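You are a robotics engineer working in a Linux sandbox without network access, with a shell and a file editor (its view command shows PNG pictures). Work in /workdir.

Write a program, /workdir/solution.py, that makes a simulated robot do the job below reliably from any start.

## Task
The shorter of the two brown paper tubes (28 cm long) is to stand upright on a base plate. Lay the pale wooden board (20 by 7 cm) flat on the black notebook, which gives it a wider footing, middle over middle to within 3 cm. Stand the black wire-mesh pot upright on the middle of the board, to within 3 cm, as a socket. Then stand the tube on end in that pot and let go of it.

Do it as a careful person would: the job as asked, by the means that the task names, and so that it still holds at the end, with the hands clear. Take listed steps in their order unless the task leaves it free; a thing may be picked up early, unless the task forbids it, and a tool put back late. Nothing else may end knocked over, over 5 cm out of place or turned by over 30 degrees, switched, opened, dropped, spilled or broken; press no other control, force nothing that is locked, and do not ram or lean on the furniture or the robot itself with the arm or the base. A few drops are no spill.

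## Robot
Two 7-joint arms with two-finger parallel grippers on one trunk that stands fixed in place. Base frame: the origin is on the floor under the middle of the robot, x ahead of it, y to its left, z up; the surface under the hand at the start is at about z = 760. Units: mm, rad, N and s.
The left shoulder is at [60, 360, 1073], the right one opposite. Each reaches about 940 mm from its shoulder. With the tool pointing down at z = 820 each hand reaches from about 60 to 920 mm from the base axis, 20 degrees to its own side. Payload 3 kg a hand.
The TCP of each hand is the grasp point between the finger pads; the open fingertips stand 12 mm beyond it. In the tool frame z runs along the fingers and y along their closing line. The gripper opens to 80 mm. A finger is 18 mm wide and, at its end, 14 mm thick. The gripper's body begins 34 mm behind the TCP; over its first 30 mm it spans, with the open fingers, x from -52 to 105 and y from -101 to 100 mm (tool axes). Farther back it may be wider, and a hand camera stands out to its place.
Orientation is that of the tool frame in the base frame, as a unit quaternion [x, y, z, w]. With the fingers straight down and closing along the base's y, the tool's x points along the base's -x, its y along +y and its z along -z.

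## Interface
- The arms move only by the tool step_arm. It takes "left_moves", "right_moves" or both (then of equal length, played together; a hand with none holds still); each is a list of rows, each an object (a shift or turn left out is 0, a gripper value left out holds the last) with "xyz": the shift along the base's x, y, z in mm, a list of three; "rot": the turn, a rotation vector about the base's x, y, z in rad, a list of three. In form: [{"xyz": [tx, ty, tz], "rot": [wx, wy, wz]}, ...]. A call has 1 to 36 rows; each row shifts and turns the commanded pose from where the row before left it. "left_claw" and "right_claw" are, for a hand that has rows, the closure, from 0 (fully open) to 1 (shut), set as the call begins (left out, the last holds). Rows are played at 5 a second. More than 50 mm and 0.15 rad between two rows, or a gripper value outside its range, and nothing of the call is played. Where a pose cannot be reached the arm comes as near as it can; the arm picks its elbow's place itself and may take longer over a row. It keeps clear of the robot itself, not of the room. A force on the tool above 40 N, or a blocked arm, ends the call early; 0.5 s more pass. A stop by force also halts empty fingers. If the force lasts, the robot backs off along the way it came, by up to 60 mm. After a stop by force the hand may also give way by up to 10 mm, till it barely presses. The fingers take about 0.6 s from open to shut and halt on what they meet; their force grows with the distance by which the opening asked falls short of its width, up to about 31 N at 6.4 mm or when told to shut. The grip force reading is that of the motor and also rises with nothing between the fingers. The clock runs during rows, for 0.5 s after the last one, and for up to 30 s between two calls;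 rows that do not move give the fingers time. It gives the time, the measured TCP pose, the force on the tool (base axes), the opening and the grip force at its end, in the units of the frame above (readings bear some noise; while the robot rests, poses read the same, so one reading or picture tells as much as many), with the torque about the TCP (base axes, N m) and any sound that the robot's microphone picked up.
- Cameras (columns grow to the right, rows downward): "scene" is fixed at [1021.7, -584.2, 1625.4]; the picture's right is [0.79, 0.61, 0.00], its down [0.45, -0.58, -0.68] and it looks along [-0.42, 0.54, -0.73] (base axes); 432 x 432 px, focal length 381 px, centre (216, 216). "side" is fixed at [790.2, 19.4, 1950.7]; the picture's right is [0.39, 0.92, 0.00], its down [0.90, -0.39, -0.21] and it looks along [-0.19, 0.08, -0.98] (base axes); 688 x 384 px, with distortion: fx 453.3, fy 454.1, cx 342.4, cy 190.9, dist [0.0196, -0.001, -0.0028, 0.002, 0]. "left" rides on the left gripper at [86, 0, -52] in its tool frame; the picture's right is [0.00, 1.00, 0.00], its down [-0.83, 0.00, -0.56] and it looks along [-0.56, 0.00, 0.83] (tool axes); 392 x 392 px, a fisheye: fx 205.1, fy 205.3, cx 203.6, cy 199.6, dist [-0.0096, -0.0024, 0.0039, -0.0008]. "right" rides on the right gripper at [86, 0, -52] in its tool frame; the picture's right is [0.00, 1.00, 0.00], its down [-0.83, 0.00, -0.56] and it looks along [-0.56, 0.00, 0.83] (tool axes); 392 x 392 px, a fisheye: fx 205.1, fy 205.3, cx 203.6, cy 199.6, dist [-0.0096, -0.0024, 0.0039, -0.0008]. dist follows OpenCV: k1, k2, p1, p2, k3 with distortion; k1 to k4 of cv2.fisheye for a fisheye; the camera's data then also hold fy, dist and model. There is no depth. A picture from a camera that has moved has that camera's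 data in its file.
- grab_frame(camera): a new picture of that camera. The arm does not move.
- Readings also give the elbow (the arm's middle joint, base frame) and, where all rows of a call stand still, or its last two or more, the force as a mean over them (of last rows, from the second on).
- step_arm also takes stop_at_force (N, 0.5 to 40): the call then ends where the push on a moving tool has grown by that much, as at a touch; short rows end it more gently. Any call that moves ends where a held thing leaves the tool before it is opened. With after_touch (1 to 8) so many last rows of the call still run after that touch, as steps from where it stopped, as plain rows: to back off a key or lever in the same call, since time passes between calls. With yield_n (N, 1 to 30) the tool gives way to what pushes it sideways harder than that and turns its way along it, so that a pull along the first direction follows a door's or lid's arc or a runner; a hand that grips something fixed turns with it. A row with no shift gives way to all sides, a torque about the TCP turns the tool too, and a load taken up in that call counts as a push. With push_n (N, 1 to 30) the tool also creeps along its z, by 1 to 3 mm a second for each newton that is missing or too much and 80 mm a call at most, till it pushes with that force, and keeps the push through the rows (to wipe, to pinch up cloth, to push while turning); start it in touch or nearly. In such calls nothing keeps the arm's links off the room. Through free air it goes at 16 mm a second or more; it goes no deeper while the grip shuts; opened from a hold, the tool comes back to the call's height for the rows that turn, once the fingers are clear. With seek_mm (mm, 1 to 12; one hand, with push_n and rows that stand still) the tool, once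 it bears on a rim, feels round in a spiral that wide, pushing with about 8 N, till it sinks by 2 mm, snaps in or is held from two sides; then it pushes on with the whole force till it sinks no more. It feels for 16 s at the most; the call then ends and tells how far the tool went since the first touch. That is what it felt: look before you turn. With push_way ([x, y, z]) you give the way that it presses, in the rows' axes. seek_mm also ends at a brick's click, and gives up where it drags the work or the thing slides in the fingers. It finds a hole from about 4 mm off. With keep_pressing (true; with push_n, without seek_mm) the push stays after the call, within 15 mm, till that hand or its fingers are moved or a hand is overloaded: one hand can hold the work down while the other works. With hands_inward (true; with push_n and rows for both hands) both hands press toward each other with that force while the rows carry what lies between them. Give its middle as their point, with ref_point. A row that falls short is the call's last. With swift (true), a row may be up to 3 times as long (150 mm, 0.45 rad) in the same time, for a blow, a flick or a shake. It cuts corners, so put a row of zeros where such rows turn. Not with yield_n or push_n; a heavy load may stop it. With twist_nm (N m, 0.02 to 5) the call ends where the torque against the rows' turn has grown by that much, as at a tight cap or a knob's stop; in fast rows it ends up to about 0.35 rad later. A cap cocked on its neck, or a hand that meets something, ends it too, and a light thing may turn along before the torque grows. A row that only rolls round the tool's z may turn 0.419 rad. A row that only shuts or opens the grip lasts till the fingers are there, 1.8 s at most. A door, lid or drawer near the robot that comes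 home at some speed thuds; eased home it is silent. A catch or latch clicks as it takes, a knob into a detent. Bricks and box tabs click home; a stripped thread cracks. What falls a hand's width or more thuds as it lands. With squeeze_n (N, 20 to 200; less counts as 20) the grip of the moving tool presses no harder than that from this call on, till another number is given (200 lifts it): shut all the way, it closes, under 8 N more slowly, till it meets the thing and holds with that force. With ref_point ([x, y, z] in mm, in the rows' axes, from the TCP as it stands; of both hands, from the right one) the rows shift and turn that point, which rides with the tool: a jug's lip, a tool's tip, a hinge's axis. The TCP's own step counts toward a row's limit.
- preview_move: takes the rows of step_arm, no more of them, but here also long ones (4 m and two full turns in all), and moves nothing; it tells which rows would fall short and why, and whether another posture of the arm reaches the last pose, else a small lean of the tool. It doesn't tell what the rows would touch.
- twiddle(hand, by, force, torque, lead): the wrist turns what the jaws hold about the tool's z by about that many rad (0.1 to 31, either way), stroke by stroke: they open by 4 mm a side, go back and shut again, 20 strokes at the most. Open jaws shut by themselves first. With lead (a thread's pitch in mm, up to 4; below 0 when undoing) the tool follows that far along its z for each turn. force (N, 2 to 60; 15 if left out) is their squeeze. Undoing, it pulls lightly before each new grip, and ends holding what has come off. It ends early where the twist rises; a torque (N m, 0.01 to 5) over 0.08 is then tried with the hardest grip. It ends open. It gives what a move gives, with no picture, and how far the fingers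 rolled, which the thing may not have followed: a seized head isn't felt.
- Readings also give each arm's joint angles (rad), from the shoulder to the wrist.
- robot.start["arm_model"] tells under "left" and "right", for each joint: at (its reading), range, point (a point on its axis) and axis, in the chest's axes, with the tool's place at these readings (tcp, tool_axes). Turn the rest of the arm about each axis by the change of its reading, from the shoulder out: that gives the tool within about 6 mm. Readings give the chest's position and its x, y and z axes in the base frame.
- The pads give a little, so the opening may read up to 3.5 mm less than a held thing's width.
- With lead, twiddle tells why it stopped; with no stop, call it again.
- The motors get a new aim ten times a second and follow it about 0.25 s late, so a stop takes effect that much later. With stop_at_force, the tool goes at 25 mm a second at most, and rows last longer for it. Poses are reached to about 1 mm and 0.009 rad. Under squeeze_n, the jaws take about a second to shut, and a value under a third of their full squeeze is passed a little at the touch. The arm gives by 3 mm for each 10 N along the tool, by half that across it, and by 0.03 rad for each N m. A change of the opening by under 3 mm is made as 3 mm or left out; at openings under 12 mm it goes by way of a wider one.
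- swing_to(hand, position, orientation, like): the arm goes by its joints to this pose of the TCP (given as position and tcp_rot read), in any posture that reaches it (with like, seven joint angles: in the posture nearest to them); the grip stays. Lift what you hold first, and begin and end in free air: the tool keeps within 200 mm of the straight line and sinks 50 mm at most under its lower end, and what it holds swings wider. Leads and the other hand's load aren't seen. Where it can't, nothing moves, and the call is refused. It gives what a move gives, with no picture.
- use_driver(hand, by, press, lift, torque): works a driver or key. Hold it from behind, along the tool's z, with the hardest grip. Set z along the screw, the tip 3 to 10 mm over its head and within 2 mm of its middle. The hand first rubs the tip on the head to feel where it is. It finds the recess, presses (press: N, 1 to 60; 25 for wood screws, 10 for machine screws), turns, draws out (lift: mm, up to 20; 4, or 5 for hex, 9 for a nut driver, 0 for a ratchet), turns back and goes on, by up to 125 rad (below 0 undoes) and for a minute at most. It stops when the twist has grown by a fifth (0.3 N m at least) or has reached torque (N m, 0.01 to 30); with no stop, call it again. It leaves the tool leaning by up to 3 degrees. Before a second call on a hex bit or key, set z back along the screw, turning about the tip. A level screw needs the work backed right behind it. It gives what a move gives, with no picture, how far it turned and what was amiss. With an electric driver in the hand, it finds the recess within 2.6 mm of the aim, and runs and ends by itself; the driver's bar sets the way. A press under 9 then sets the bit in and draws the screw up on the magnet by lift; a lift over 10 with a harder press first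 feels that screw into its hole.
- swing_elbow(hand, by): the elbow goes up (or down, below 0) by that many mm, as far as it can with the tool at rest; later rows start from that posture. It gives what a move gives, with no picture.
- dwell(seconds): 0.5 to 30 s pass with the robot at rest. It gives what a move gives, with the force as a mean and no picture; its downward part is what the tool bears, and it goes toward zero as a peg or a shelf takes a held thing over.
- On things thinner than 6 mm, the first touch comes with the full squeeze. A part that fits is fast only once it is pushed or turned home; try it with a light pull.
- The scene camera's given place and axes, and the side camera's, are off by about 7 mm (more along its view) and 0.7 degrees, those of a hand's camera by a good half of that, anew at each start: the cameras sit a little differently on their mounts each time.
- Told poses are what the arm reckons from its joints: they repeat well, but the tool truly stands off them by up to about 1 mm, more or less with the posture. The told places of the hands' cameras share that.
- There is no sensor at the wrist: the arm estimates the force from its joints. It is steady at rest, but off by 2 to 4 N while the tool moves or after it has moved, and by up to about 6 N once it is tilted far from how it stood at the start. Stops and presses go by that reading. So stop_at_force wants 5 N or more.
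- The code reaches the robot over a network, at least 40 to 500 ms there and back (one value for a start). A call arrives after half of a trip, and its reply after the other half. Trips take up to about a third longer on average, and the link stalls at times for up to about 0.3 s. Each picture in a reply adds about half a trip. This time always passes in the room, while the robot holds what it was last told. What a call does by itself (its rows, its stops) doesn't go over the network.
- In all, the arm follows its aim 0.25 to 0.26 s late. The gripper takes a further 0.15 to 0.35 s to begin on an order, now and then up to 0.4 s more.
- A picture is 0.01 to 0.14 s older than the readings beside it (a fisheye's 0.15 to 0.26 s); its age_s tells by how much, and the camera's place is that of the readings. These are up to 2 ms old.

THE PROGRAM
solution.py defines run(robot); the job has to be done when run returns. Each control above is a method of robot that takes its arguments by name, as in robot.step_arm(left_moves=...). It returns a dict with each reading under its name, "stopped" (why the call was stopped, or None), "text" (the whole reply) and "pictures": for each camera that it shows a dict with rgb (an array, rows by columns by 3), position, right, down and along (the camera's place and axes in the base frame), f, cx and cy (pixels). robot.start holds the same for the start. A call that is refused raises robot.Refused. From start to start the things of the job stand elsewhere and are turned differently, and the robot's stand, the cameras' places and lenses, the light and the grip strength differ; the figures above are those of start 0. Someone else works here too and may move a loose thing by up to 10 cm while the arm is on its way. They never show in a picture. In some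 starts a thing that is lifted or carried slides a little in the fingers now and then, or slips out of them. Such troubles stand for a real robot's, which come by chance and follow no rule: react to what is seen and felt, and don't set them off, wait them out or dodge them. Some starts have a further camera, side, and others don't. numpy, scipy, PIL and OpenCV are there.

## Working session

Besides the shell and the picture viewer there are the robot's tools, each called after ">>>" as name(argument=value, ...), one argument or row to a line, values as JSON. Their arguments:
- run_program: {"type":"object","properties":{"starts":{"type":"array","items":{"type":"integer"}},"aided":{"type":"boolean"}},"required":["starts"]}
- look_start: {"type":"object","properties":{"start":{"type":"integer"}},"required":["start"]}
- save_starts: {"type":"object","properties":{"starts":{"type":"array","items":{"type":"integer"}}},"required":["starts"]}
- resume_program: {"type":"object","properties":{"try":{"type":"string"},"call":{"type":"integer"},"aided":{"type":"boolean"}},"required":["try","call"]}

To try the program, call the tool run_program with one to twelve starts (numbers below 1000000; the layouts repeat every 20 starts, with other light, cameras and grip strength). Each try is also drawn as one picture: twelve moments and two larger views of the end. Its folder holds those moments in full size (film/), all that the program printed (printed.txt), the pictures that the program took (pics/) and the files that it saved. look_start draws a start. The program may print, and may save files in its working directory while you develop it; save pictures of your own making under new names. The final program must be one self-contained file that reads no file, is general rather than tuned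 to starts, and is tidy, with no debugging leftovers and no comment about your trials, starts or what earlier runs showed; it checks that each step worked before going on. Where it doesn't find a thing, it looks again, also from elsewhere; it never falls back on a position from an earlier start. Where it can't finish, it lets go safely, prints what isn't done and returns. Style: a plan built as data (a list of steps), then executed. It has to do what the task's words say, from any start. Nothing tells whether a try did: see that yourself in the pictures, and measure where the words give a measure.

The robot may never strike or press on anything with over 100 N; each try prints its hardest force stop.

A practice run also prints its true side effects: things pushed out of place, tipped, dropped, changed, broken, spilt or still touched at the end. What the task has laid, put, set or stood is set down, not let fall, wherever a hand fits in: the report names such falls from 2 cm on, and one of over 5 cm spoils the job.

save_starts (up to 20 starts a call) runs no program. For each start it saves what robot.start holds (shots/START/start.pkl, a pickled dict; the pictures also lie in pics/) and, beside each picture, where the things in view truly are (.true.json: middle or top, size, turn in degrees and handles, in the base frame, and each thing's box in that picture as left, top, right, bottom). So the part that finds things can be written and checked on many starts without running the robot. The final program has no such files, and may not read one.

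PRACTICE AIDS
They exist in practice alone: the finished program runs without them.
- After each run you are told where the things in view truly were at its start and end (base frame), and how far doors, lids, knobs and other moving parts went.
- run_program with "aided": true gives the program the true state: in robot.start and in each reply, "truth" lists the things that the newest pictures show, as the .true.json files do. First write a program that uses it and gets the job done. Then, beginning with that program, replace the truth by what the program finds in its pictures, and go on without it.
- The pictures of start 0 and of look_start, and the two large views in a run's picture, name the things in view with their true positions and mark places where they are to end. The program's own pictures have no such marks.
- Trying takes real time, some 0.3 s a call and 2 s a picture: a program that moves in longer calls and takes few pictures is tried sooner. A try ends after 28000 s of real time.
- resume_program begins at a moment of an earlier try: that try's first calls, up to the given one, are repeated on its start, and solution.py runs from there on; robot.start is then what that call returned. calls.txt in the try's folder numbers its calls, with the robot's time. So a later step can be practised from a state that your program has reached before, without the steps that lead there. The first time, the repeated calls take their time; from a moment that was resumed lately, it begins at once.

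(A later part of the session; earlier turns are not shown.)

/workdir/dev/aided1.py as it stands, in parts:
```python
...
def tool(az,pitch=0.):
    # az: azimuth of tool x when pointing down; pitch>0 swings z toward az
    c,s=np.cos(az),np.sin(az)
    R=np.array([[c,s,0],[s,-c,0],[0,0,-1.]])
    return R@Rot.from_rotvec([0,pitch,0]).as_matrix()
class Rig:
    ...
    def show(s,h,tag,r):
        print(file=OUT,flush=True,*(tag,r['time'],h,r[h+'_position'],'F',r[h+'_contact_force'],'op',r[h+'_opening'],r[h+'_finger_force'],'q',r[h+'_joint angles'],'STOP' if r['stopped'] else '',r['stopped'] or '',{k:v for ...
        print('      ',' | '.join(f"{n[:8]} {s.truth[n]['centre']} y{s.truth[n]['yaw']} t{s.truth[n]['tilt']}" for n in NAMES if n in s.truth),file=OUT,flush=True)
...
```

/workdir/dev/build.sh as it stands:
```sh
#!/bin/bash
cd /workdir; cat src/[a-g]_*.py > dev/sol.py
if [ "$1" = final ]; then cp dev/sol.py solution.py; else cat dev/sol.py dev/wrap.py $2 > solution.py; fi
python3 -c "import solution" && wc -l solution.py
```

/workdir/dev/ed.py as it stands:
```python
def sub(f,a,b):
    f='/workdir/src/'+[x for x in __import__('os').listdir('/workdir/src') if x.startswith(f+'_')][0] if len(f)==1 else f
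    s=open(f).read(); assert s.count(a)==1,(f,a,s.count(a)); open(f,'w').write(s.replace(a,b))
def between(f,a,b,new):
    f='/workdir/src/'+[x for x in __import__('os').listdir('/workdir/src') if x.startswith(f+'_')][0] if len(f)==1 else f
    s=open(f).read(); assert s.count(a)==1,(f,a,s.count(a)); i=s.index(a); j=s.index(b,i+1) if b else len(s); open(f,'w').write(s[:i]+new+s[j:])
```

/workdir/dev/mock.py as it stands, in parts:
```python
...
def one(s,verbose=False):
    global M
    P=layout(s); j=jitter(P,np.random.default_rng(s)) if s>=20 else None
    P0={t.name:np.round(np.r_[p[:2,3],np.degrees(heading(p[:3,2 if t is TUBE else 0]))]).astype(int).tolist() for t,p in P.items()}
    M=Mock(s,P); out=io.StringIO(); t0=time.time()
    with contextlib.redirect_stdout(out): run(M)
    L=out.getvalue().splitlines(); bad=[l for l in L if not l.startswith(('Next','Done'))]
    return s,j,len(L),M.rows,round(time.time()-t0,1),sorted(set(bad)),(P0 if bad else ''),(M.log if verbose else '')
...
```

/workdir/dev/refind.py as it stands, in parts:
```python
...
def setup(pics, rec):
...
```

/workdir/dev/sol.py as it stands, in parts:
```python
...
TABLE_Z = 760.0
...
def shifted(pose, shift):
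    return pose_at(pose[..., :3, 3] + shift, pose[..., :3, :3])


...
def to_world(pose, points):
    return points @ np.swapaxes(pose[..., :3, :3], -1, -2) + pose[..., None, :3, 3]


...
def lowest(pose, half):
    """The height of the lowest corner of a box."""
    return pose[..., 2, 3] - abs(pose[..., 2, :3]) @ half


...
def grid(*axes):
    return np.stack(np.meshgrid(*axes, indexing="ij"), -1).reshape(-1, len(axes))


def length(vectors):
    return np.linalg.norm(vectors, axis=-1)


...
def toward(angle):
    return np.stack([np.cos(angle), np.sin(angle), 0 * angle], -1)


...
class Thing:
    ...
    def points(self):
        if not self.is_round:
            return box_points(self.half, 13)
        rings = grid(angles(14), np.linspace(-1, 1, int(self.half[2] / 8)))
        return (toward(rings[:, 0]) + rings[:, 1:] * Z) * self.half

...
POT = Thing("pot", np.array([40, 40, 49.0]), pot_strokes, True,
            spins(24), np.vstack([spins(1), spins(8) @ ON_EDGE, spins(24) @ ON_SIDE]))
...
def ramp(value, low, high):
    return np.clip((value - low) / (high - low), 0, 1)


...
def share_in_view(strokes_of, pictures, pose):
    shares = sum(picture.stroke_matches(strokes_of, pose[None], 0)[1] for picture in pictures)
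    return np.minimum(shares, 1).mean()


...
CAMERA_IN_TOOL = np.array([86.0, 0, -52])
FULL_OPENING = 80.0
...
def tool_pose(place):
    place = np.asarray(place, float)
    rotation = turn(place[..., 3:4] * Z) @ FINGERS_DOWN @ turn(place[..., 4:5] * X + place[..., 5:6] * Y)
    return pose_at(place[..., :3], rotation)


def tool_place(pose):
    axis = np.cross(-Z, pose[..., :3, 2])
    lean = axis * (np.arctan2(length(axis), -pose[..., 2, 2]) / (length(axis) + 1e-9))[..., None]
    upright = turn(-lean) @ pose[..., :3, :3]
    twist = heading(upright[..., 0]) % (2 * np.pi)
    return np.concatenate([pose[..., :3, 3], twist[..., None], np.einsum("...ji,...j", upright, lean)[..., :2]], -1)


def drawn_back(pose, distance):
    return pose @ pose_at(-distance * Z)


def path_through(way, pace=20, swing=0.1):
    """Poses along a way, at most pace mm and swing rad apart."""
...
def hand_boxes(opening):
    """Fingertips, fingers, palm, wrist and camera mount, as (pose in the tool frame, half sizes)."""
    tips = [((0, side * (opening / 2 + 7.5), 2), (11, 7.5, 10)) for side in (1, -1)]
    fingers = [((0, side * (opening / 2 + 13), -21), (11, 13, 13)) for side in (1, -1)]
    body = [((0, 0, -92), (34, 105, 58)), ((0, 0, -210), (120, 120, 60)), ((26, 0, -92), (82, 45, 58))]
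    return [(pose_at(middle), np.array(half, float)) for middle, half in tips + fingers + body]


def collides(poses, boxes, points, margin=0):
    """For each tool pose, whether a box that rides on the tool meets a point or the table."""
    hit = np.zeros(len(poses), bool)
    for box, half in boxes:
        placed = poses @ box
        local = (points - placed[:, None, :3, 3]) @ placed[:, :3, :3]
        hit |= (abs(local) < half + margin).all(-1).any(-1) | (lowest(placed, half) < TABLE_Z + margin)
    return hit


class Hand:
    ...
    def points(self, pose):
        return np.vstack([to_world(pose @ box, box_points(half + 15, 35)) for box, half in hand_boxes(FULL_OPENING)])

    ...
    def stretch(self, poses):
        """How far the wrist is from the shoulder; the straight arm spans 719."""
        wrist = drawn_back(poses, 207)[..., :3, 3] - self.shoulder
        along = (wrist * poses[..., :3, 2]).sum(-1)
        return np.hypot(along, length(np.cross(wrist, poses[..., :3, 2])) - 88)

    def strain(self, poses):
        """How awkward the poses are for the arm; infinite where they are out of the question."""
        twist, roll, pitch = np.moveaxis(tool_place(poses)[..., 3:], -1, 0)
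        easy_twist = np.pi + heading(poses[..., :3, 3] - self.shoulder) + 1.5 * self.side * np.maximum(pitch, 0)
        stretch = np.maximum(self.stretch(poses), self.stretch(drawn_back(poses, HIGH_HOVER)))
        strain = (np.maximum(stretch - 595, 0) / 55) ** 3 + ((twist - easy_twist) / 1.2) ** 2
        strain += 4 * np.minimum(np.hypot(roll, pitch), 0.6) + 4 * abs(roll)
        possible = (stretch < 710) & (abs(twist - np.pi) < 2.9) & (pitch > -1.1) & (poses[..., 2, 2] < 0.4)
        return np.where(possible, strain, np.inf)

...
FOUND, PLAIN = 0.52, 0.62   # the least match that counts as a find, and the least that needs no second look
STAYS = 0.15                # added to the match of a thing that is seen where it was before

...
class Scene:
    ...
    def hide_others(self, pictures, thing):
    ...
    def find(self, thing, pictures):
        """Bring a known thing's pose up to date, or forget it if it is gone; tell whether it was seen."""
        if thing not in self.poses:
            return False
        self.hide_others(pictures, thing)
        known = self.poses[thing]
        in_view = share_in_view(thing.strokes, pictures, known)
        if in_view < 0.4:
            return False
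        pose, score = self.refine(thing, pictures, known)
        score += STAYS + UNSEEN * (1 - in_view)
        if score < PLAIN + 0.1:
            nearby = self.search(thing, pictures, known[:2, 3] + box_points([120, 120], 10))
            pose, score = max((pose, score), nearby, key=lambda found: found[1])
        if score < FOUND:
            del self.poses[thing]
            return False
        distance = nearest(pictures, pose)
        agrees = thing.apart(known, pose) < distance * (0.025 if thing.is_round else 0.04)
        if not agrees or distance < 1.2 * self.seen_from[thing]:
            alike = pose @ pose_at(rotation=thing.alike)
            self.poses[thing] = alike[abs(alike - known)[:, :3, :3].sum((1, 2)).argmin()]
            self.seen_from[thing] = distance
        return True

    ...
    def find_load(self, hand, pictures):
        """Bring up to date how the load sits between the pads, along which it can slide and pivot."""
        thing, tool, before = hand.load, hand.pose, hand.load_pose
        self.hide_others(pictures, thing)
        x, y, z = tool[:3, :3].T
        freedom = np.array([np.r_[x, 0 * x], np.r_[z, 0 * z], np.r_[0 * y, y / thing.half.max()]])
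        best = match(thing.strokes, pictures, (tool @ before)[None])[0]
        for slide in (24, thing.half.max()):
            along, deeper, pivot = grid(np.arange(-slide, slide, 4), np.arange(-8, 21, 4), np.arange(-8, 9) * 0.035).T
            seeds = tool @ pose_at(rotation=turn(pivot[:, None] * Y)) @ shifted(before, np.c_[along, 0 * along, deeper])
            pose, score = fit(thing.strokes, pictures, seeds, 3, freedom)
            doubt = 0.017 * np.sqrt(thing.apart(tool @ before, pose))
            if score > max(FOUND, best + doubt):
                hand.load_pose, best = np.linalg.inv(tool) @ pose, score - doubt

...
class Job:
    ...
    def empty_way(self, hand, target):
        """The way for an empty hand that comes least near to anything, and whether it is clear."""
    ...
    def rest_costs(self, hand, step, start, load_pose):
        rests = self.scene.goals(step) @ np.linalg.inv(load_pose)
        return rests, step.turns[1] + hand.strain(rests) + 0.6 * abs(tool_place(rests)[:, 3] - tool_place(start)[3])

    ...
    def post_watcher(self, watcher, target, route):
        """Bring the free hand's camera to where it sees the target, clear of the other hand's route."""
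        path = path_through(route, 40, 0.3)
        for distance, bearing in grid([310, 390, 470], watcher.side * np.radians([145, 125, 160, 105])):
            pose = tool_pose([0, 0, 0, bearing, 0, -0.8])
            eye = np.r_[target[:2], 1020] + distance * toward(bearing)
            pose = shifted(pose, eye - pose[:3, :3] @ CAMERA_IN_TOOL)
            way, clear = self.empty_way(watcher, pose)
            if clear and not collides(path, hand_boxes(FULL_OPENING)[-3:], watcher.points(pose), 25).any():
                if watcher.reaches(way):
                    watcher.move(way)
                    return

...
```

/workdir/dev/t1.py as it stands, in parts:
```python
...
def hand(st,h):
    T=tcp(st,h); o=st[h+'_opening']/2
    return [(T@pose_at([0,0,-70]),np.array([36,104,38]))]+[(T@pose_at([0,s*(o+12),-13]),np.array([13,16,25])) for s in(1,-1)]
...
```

View /workdir/runs/026_start105/film.png

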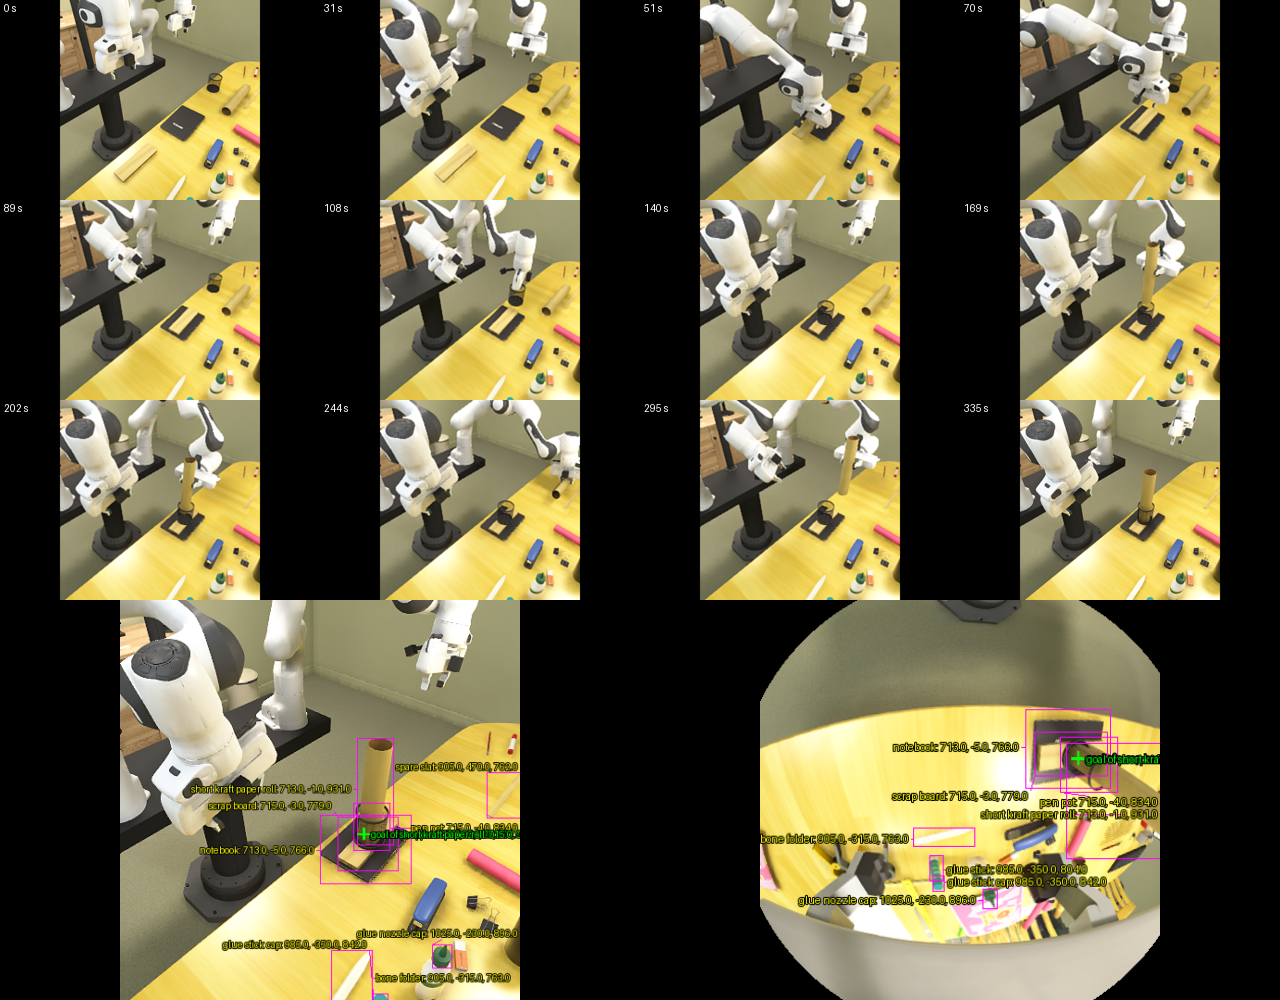

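```bash
cd /workdir && ls runs/026_start105 runs/026_start105/pics | head -70 | tr '\n' ' '; echo; sed -n '72,135p' runs/026_start105/calls.txt | cut -c1-170
```

```text
runs/026_start105: calls.txt film film.png pics printed.txt solution.py  runs/026_start105/pics: 000_left.json 000_left.png 000_right.json 000_right.png 000_scene.json 000_scene.png 000_side.json 000_side.png 004_left.json 004_left.png 005_right.json 005_right.png 006_left.json 006_left.png 007_right.json 007_right.png 008_left.json 008_left.png 010_right.json 010_right.png 019_right.json 019_right.png 021_right.json 021_right.png 028_left.json 028_left.png 029_right.json 029_right.png 033_left.json 033_left.png 034_right.json 034_right.png 042_left.json 042_left.png 043_right.json 043_right.png 047_left.json 047_left.png 049_right.json 049_right.png 057_left.json 057_left.png 060_left.json 060_left.png 066_right.json 066_right.png 068_left.json 068_left.png 071_right.json 071_right.png 072_left.json 072_left.png 080_left.json 080_left.png 081_right.json 081_right.png 085_left.json 085_left.png 086_right.json 086_right.png 092_left.json 
72 146.6 s step_arm
73 147.0 s grab_frame
74 149.6 s step_arm
75 149.9 s grab_frame
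76 153.9 s step_arm
77 157.2 s step_arm
78 157.6 s preview_move
79 164.1 s step_arm
80 164.5 s grab_frame
81 165.8 s preview_move
82 168.7 s step_arm
83 169.1 s grab_frame
84 170.4 s preview_move
85 172.9 s step_arm
86 173.2 s grab_frame
87 174.5 s preview_move
88 180.6 s step_arm
89 184.5 s step_arm
90 187.5 s step_arm
91 187.8 s grab_frame
92 189.0 s preview_move
93 190.7 s step_arm
94 191.1 s grab_frame
95 192.3 s preview_move
96 198.4 s step_arm
97 202.3 s step_arm
98 205.2 s step_arm
99 205.6 s grab_frame
100 206.9 s preview_move
101 208.7 s step_arm
102 209.0 s grab_frame
103 210.3 s preview_move
104 216.4 s step_arm
105 220.5 s step_arm
106 223.4 s step_arm
107 223.8 s grab_frame
108 225.2 s preview_move
109 230.7 s step_arm
110 231.1 s grab_frame
111 232.1 s preview_move
112 240.4 s step_arm
113 242.3 s step_arm
114 242.7 s grab_frame
115 243.7 s preview_move
116 247.3 s step_arm
117 249.0 s step_arm
118 251.3 s step_arm
119 252.6 s step_arm
120 255.4 s step_arm
121 260.1 s step_arm
122 261.9 s step_arm
123 262.2 s grab_frame
124 263.0 s grab_frame
125 265.8 s preview_move
126 266.2 s preview_move
127 266.6 s preview_move
128 270.5 s step_arm
129 275.4 s step_arm
130 276.7 s step_arm
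131 277.1 s grab_frame
132 279.7 s step_arm
133 280.1 s grab_frame
134 284.3 s step_arm
135 287.4 s step_arm
```

```bash
cd /workdir && ls runs/026_start105/pics/*.png | sed 's/.*\///' | tr '\n' ' '; python3 - <<'EOF'
import cv2,glob,numpy as np
fs=sorted(glob.glob('/workdir/runs/026_start105/pics/*_right.png'))
fs=[f for f in fs if 95<=int(f.split('/')[-1][:3])<=150][:6]
print(fs)
ims=[cv2.resize(cv2.imread(f),None,fx=1.3,fy=1.3,interpolation=cv2.INTER_CUBIC) for f in fs]
for im,f in zip(ims,fs): cv2.putText(im,f.split('/')[-1],(5,20),0,0.7,(255,0,255),2)
while len(ims)<6: ims.append(0*ims[0])
cv2.imwrite('/tmp/show.png',np.vstack([np.hstack(ims[:3]),np.hstack(ims[3:])]))
EOF
```

```text
000_left.png 000_right.png 000_scene.png 000_side.png 004_left.png 005_right.png 006_left.png 007_right.png 008_left.png 010_right.png 019_right.png 021_right.png 028_left.png 029_right.png 033_left.png 034_right.png 042_left.png 043_right.png 047_left.png 049_right.png 057_left.png 060_left.png 066_right.png 068_left.png 071_right.png 072_left.png 080_left.png 081_right.png 085_left.png 086_right.png 092_left.png 095_left.png 101_right.png 105_right.png 108_right.png 114_right.png 118_right.png 124_right.png 127_right.png 133_right.png 137_right.png 141_right.png 152_left.png 153_right.png 161_left.png 163_left.png 169_right.png 172_right.png 180_left.png 181_right.png 185_left.png 186_right.png ['/workdir/runs/026_start105/pics/101_right.png', '/workdir/runs/026_start105/pics/105_right.png', '/workdir/runs/026_start105/pics/108_right.png', '/workdir/runs/026_start105/pics/114_right.png', '/workdir/runs/026_start105/pics/118_right.png', '/workdir/runs/026_start105/pics/124_right.png']
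```

View /tmp/show.png

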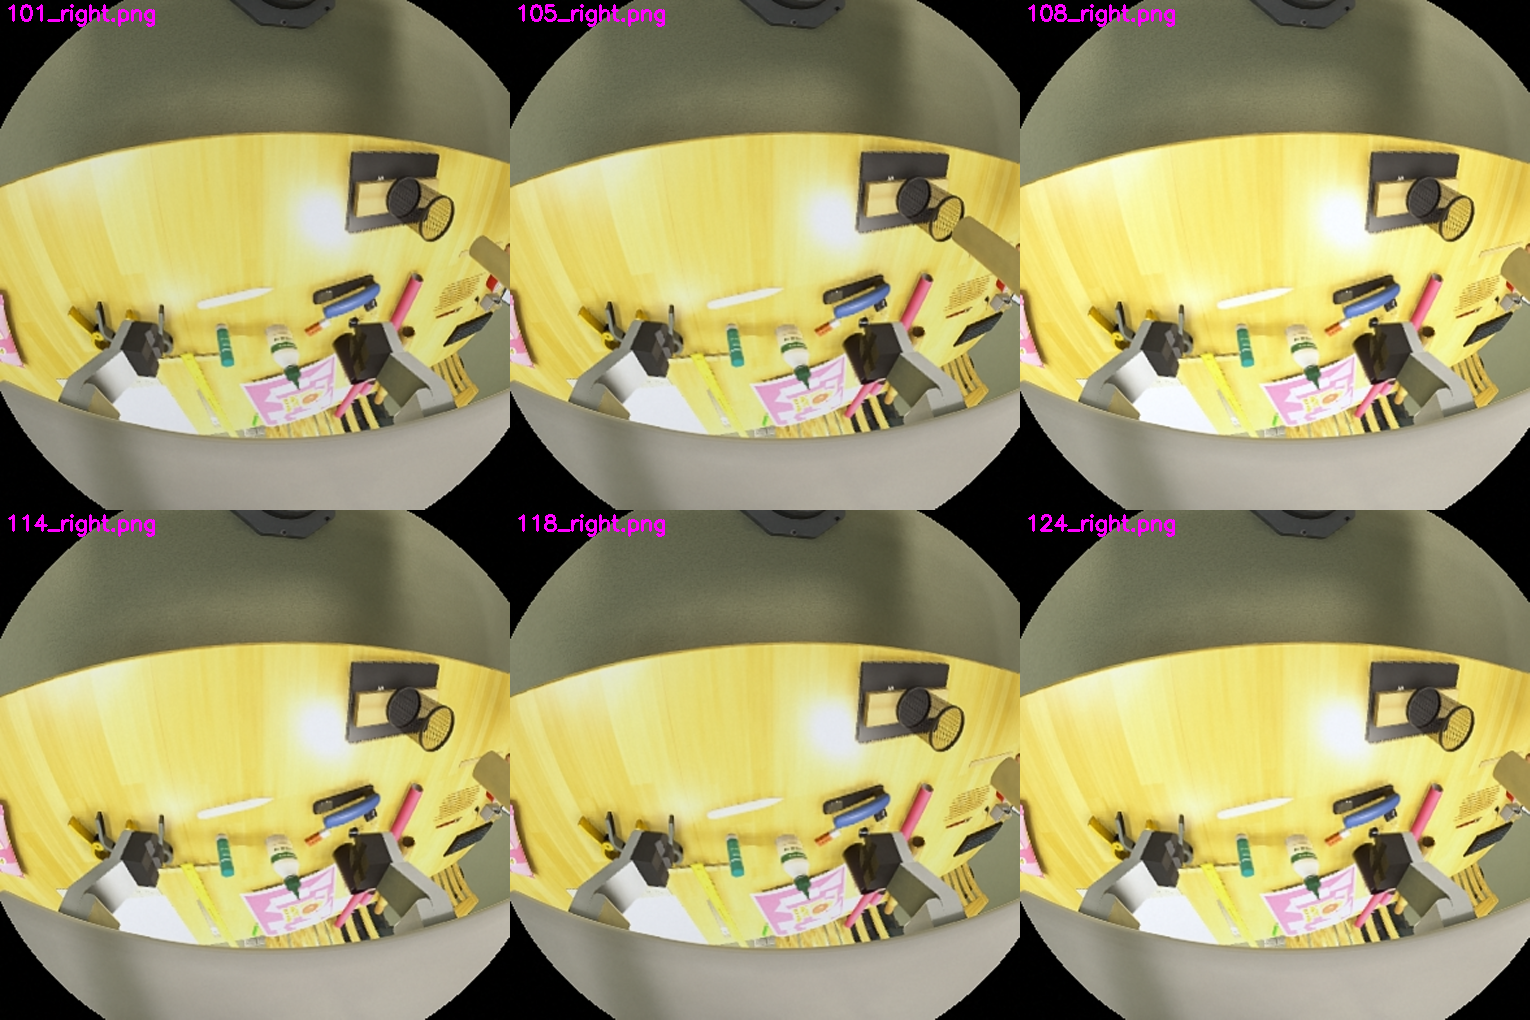

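```bash
cd /workdir && grep -n "" runs/026_start105/calls.txt | sed -n '62,72p'; cat > dev/watchstat.py <<'EOF'
import sys; sys.path.insert(0,'/workdir/dev')
import mock; from mock import *
pw=Job.post_watcher; R=[]
def post(self,watcher,target,route):
    p0=watcher.pose; pw(self,watcher,target,route)
    R.append((int(target[2]),watcher.name,None if np.allclose(p0,watcher.pose) else int(length((to_world(watcher.pose,CAMERA_IN_TOOL[None])[0]-target)[:2])+.5)))
Job.post_watcher=post
def f(s):
    R.clear(); r=one(s); return s,list(R),r[5]
if __name__=='__main__':
    from multiprocessing import Pool
    import collections
    with Pool(2) as p: O=p.map(f,range(int(sys.argv[1]),int(sys.argv[2])),1)
    print(collections.Counter((z//20*20,d) for s,r,b in O for z,n,d in r))
    for s,r,b in O:
        if b or any(d is None for z,n,d in r): print(s,r,b)
EOF
export OMP_NUM_THREADS=1 OPENBLAS_NUM_THREADS=1; timeout 550 python3 dev/watchstat.py 0 120; python3 dev/mock.py 5 | tail -14
```

```text
62:62 126.5 s step_arm
63:63 126.9 s grab_frame
64:64 127.6 s grab_frame
65:65 132.8 s step_arm
66:66 136.7 s step_arm
67:67 137.1 s grab_frame
68:68 137.8 s grab_frame
69:69 139.7 s preview_move
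70:70 140.1 s preview_move
71:71 145.3 s step_arm
72:72 146.6 s step_arm
Counter({(920, 310): 114, (760, 310): 109, (820, 310): 102, (820, 390): 20, (760, None): 9, (920, None): 6, (760, 390): 2})
3 [(778, 'left', None), (833, 'right', 310), (929, 'right', 310)] []
5 [(778, 'left', 310), (833, 'right', 310), (929, 'right', None)] []
9 [(778, 'left', None), (833, 'right', 310), (929, 'right', 310)] []
25 [(778, 'left', 310), (833, 'right', 310), (929, 'right', None)] []
29 [(778, 'left', None), (833, 'right', 310), (929, 'right', 310)] []
31 [(778, 'left', 310), (833, 'right', 310), (833, 'right', 310), (833, 'right', 310), (929, 'right', 310)] ['Setback: there is no free way to set the pot down.']
34 [(778, 'left', None), (833, 'right', 310), (929, 'right', 310)] []
43 [(778, 'left', None), (833, 'right', 310), (929, 'right', 310)] []
63 [(778, 'left', None), (833, 'right', 310), (929, 'right', 310)] []
65 [(778, 'left', 310), (833, 'right', 310), (929, 'right', None)] []
83 [(778, 'left', None), (833, 'right', 310), (929, 'right', 310)] []
85 [(778, 'left', 310), (833, 'right', 310), (929, 'right', None)] []
86 [(778, 'left', 310), (833, 'right', 310), (929, 'right', None)] []
94 [(778, 'left', None), (833, 'right', 310), (929, 'right', 310)] []
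103 [(778, 'left', None), (833, 'right', 310), (929, 'right', 310)] []
105 [(778, 'left', 310), (833, 'right', 310), (929, 'right', None)] []
('left', [825, 318, 843, 272, 23, 0])
('left', [844, 318, 792, 272, 23, 0])
('left', [844, 318, 792, 272, 23, 0])
('left', [756, 101, 1082, 274, 0, 90])
('left', [715, -1, 1082, 274, 0, 90])
('left', [714, -1, 963, 274, 0, 90])
('left', [714, -1, 951, 274, 0, 90])
('left', [714, -1, 951, 274, 0, 90])
('left', [713, 4, 927, 274, 0, 90])
('left', [705, 123, 927, 274, 0, 90])
('left', [650, 340, 1080, 180, 14, 0])
('right', [650, -340, 1080, 180, -14, 0])
('left', [650, 340, 1080, 180, 14, 0])
('right', [650, -340, 1080, 180, -14, 0])
```

```bash
cd /workdir && cat > /tmp/dbg.py <<'EOF'
import sys; sys.path.insert(0,'/workdir/dev')
import mock; from mock import *
pw=Job.post_watcher
def post(self,watcher,target,route):
    p0=watcher.pose; pw(self,watcher,target,route)
    if np.allclose(p0,watcher.pose):
        print('target',target.round(),watcher.name); print((tool_place(np.array(route))*[1,1,1,57.3,57.3,57.3]).round().astype(int))
        path = path_through(route, 40, 0.3)
        for distance, bearing in grid([310, 390, 470,550], watcher.side * np.radians([145, 125, 160, 105,85])):
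            pose = tool_pose([0, 0, 0, bearing, 0, -0.8])
            eye = np.r_[target[:2], 1020] + distance * toward(bearing)
            pose = shifted(pose, eye - pose[:3, :3] @ CAMERA_IN_TOOL)
            way, clear = self.empty_way(watcher, pose)
            c=collides(path, hand_boxes(FULL_OPENING)[-3:], watcher.points(pose), 25)
            print(distance,round(np.degrees(bearing)),clear,np.nonzero(c)[0],len(path), collides(path, hand_boxes(FULL_OPENING)[-3:], np.zeros((0,3)), 25).any())
Job.post_watcher=post
for s in map(int,sys.argv[1:]): one(s)
EOF
OMP_NUM_THREADS=1 python3 /tmp/dbg.py 5 3 2>&1 | head -70
```

```text
(no output)
```

```bash
cd /workdir && sed -i '2a import functools; print=functools.partial(print,file=sys.stderr)' /tmp/dbg.py && OMP_NUM_THREADS=1 python3 /tmp/dbg.py 5 3 2>&1 | cut -c1-100 | awk 'NR<=16 || (NR>=31 && NR<=46)'
```

```text
target [714.  -5. 929.] right
[[ 650  340 1080  180   14    0]
 [ 792  315  921  272   23    0]
 [ 792  315  921  272   23    0]
 [ 846  317  792  272   23    0]
 [ 846  317  864  272   23    0]
 [ 801  209  864  273   23    0]
 [ 756  101 1082  274    0   90]
 [ 714   -1 1082  274    0   90]
 [ 714   -1  951  274    0   90]
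 [ 704  139  951  274    0   90]]
310.0 -145 True [11] 35 True
310.0 -125 True [11] 35 True
310.0 -160 True [11] 35 True
310.0 -105 True [11] 35 True
310.0 -85 True [11] 35 True
550.0 -85 True [11] 35 True
target [781.  -9. 778.] left
[[ 650 -340 1080  180  -14    0]
 [ 841 -406  908  270    0  -20]
 [ 841 -406  908  270    0  -20]
 [ 841 -358  777  270    0  -20]
 [ 841 -358  849  270    0  -20]
 [ 821 -238  849  265    0  -20]
 [ 800 -117  849  260    0  -20]
 [ 781   -9  849  260    0  -20]
 [ 781   -9  789  260    0  -20]
 [ 773  -56  921  260    0  -20]]
310.0 145 True [12 27] 32 True
310.0 125 True [12 27] 32 True
310.0 160 True [12 27] 32 True
310.0 105 True [12 27] 32 True
```

```bash
cd /workdir && python3 - <<'EOF'
import sys; sys.path.insert(0,'dev')
from ed import *
sub('d','def collides(poses, boxes, points, margin=0):','def collides(poses, boxes, points, margin=0, floor=TABLE_Z):')
sub('d','meets a point or the table."""','meets a point or the floor."""')
sub('d','(lowest(placed, half) < TABLE_Z + margin)','(lowest(placed, half) < floor + margin)')
sub('g','watcher.points(pose), 25).any():','watcher.points(pose), 25, floor=0).any():')
sub('f','''        x, y, z = tool[:3, :3].T
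''','''        if share_in_view(thing.strokes, pictures, tool @ before) < IN_VIEW:
            return
        x, y, z = tool[:3, :3].T
''')
sub('f','if in_view < 0.4:','if in_view < IN_VIEW:')
sub('f','''STAYS = 0.15 ''','''IN_VIEW = 0.4               # the least share of a thing's strokes by which it can be judged
STAYS = 0.15 ''')
EOF
dev/build.sh dev; export OMP_NUM_THREADS=1 OPENBLAS_NUM_THREADS=1; timeout 550 python3 dev/watchstat.py 0 240
cat > /tmp/shares.py <<'EOF'
import sys, glob, pickle
sys.path.insert(0,'/workdir/dev')
from refind import *
out={}
for d in sorted(glob.glob('/workdir/runs/02[345]*/log2.pkl')):
    pics,finds=pickle.load(open(d,'rb'))
    for rec in finds:
        if rec[0]=='load':
            sc,hands,P,tr=setup(pics,rec); h=[h for h in hands if h.load][0]
            sc.hide_others(P,h.load)
            out.setdefault(rec[1],[]).append((round(float(share_in_view(h.load.strokes,P,h.pose@h.load_pose)),2),d.split('/')[-2][4:]))
for k,v in out.items(): print(k,len(v),sorted(v)[:8],np.median([a for a,b in v]))
EOF
python3 /tmp/shares.py
```

```text
1081 solution.py
Counter({(920, 310): 240, (760, 310): 229, (820, 310): 205, (820, 390): 37, (760, 470): 6, (760, 390): 5})
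31 [(778, 'left', 310), (833, 'right', 310), (833, 'right', 310), (833, 'right', 310), (929, 'right', 310)] ['Setback: there is no free way to set the pot down.']
board 68 [(0.8, 'start76'), (0.8, 'start76'), (0.8, 'start77'), (0.8, 'start77'), (0.8, 'start87'), (0.8, 'start89'), (0.8, 'start89'), (0.8, 'start99')] 0.9
pot 44 [(0.98, 'start67'), (0.98, 'start77'), (0.99, 'start75'), (1.0, 'start60'), (1.0, 'start60'), (1.0, 'start67'), (1.0, 'start68'), (1.0, 'start68')] 1.0
tube 48 [(0.24, 'start85'), (0.45, 'start85'), (0.64, 'start76'), (0.69, 'start82'), (0.72, 'start67'), (0.72, 'start99'), (0.75, 'start71'), (0.75, 'start83')] 0.8
```

```bash
cd /workdir && cat > /tmp/dbg2.py <<'EOF'
import sys; sys.path.insert(0,'/workdir/dev')
import mock; from mock import *
import functools; print=functools.partial(print,file=sys.stderr)
cr=Job.choose_rest
def c(self,hand,step,start,load_pose,lead_in=()):
    r=cr(self,hand,step,start,load_pose,lead_in)
    if step.thing is POT:
        rests,costs=self.rest_costs(hand,step,start,load_pose); i=np.argsort(costs)[:4]
        print(step.words[:10],bool(lead_in),r is not None,(tool_place(start)*[1,1,1,57.3,57.3,57.3]).round(),hand.stretch(start).round(),costs[i].round(1),hand.stretch(rests[i]).round(),hand.stretch(drawn_back(rests[i],140)).round())
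    return r
Job.choose_rest=c
for s in range(0,int(sys.argv[1])+1):
    if s==int(sys.argv[1]): print(one(s))
EOF
OMP_NUM_THREADS=1 python3 /tmp/dbg2.py 31 2>&1 | cut -c1-220
```

```text
stand the  True True [824. 423. 846. 194.  -0. -17.] 624.0 [3.6 3.9 3.9 4.9] [665. 667. 668. 676.] [639. 649. 636. 643.]
stand the  False True [825. 424. 846. 194.  -0. -17.] 626.0 [3.6 3.9 3.9 4.9] [665. 667. 668. 676.] [639. 649. 636. 643.]
stand the  False True [760.  45. 918. 178.   0. -17.] 627.0 [3.4 3.7 4.  4.7] [664. 668. 666. 676.] [638. 636. 649. 642.]
stand the  False True [741. -62. 918. 178.  -0. -17.] 664.0 [3.5 3.9 4.1 4.9] [666. 669. 668. 677.] [639. 637. 650. 644.]
(31, 'pot', 4, 539, 1.1, [], '', '')
```

```bash
cd /workdir && python3 - <<'EOF'
import sys; sys.path.insert(0,'dev')
from ed import *
sub('d','''        strain = (np.maximum(stretch - 595, 0) / 55) ** 3 + ((twist - easy_twist) / 1.2) ** 2
        strain += 4 * np.minimum(np.hypot(roll, pitch), 0.6) + 4 * abs(roll)
''','''        strain = (np.maximum(stretch - 595, 0) / 55) ** 3 + 20 * ramp(stretch, 697, 710)
        strain += ((twist - easy_twist) / 1.2) ** 2 + 4 * np.minimum(np.hypot(roll, pitch), 0.6) + 4 * abs(roll)
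''')
EOF
dev/build.sh dev; export OMP_NUM_THREADS=1 OPENBLAS_NUM_THREADS=1; timeout 570 python3 dev/watchstat.py 0 400
cat > /tmp/lean.py <<'EOF'
import sys; sys.path.insert(0,'/workdir/dev')
import mock; from mock import *
ch=Job.choose_hold; out=[]
def c(self,step):
    r=ch(self,step)
    if step.thing is POT: out.append((round(np.degrees(tool_place(r[3][0])[5])),int(r[0].stretch(np.array(r[3])).max())))
    return r
Job.choose_hold=c
for s in range(20): one(s)
print(out)
EOF
python3 /tmp/lean.py
```

```text
1081 solution.py
Counter({(920, 310): 400, (760, 310): 379, (820, 310): 334, (820, 390): 66, (760, 470): 11, (760, 390): 10})
[(0, 684), (0, 635), (0, 638), (0, 700), (0, 694), (0, 648), (0, 659), (0, 585), (0, 655), (0, 642), (0, 613), (-17, 663), (0, 593), (0, 663), (0, 667), (0, 651), (0, 594), (0, 584), (-17, 665), (0, 591)]
```

```bash
cd /workdir && dev/build.sh final && awk 'length>120{print FNR": "length}' solution.py; grep -c "DEV" solution.py
```

```text
1006 solution.py
0
```

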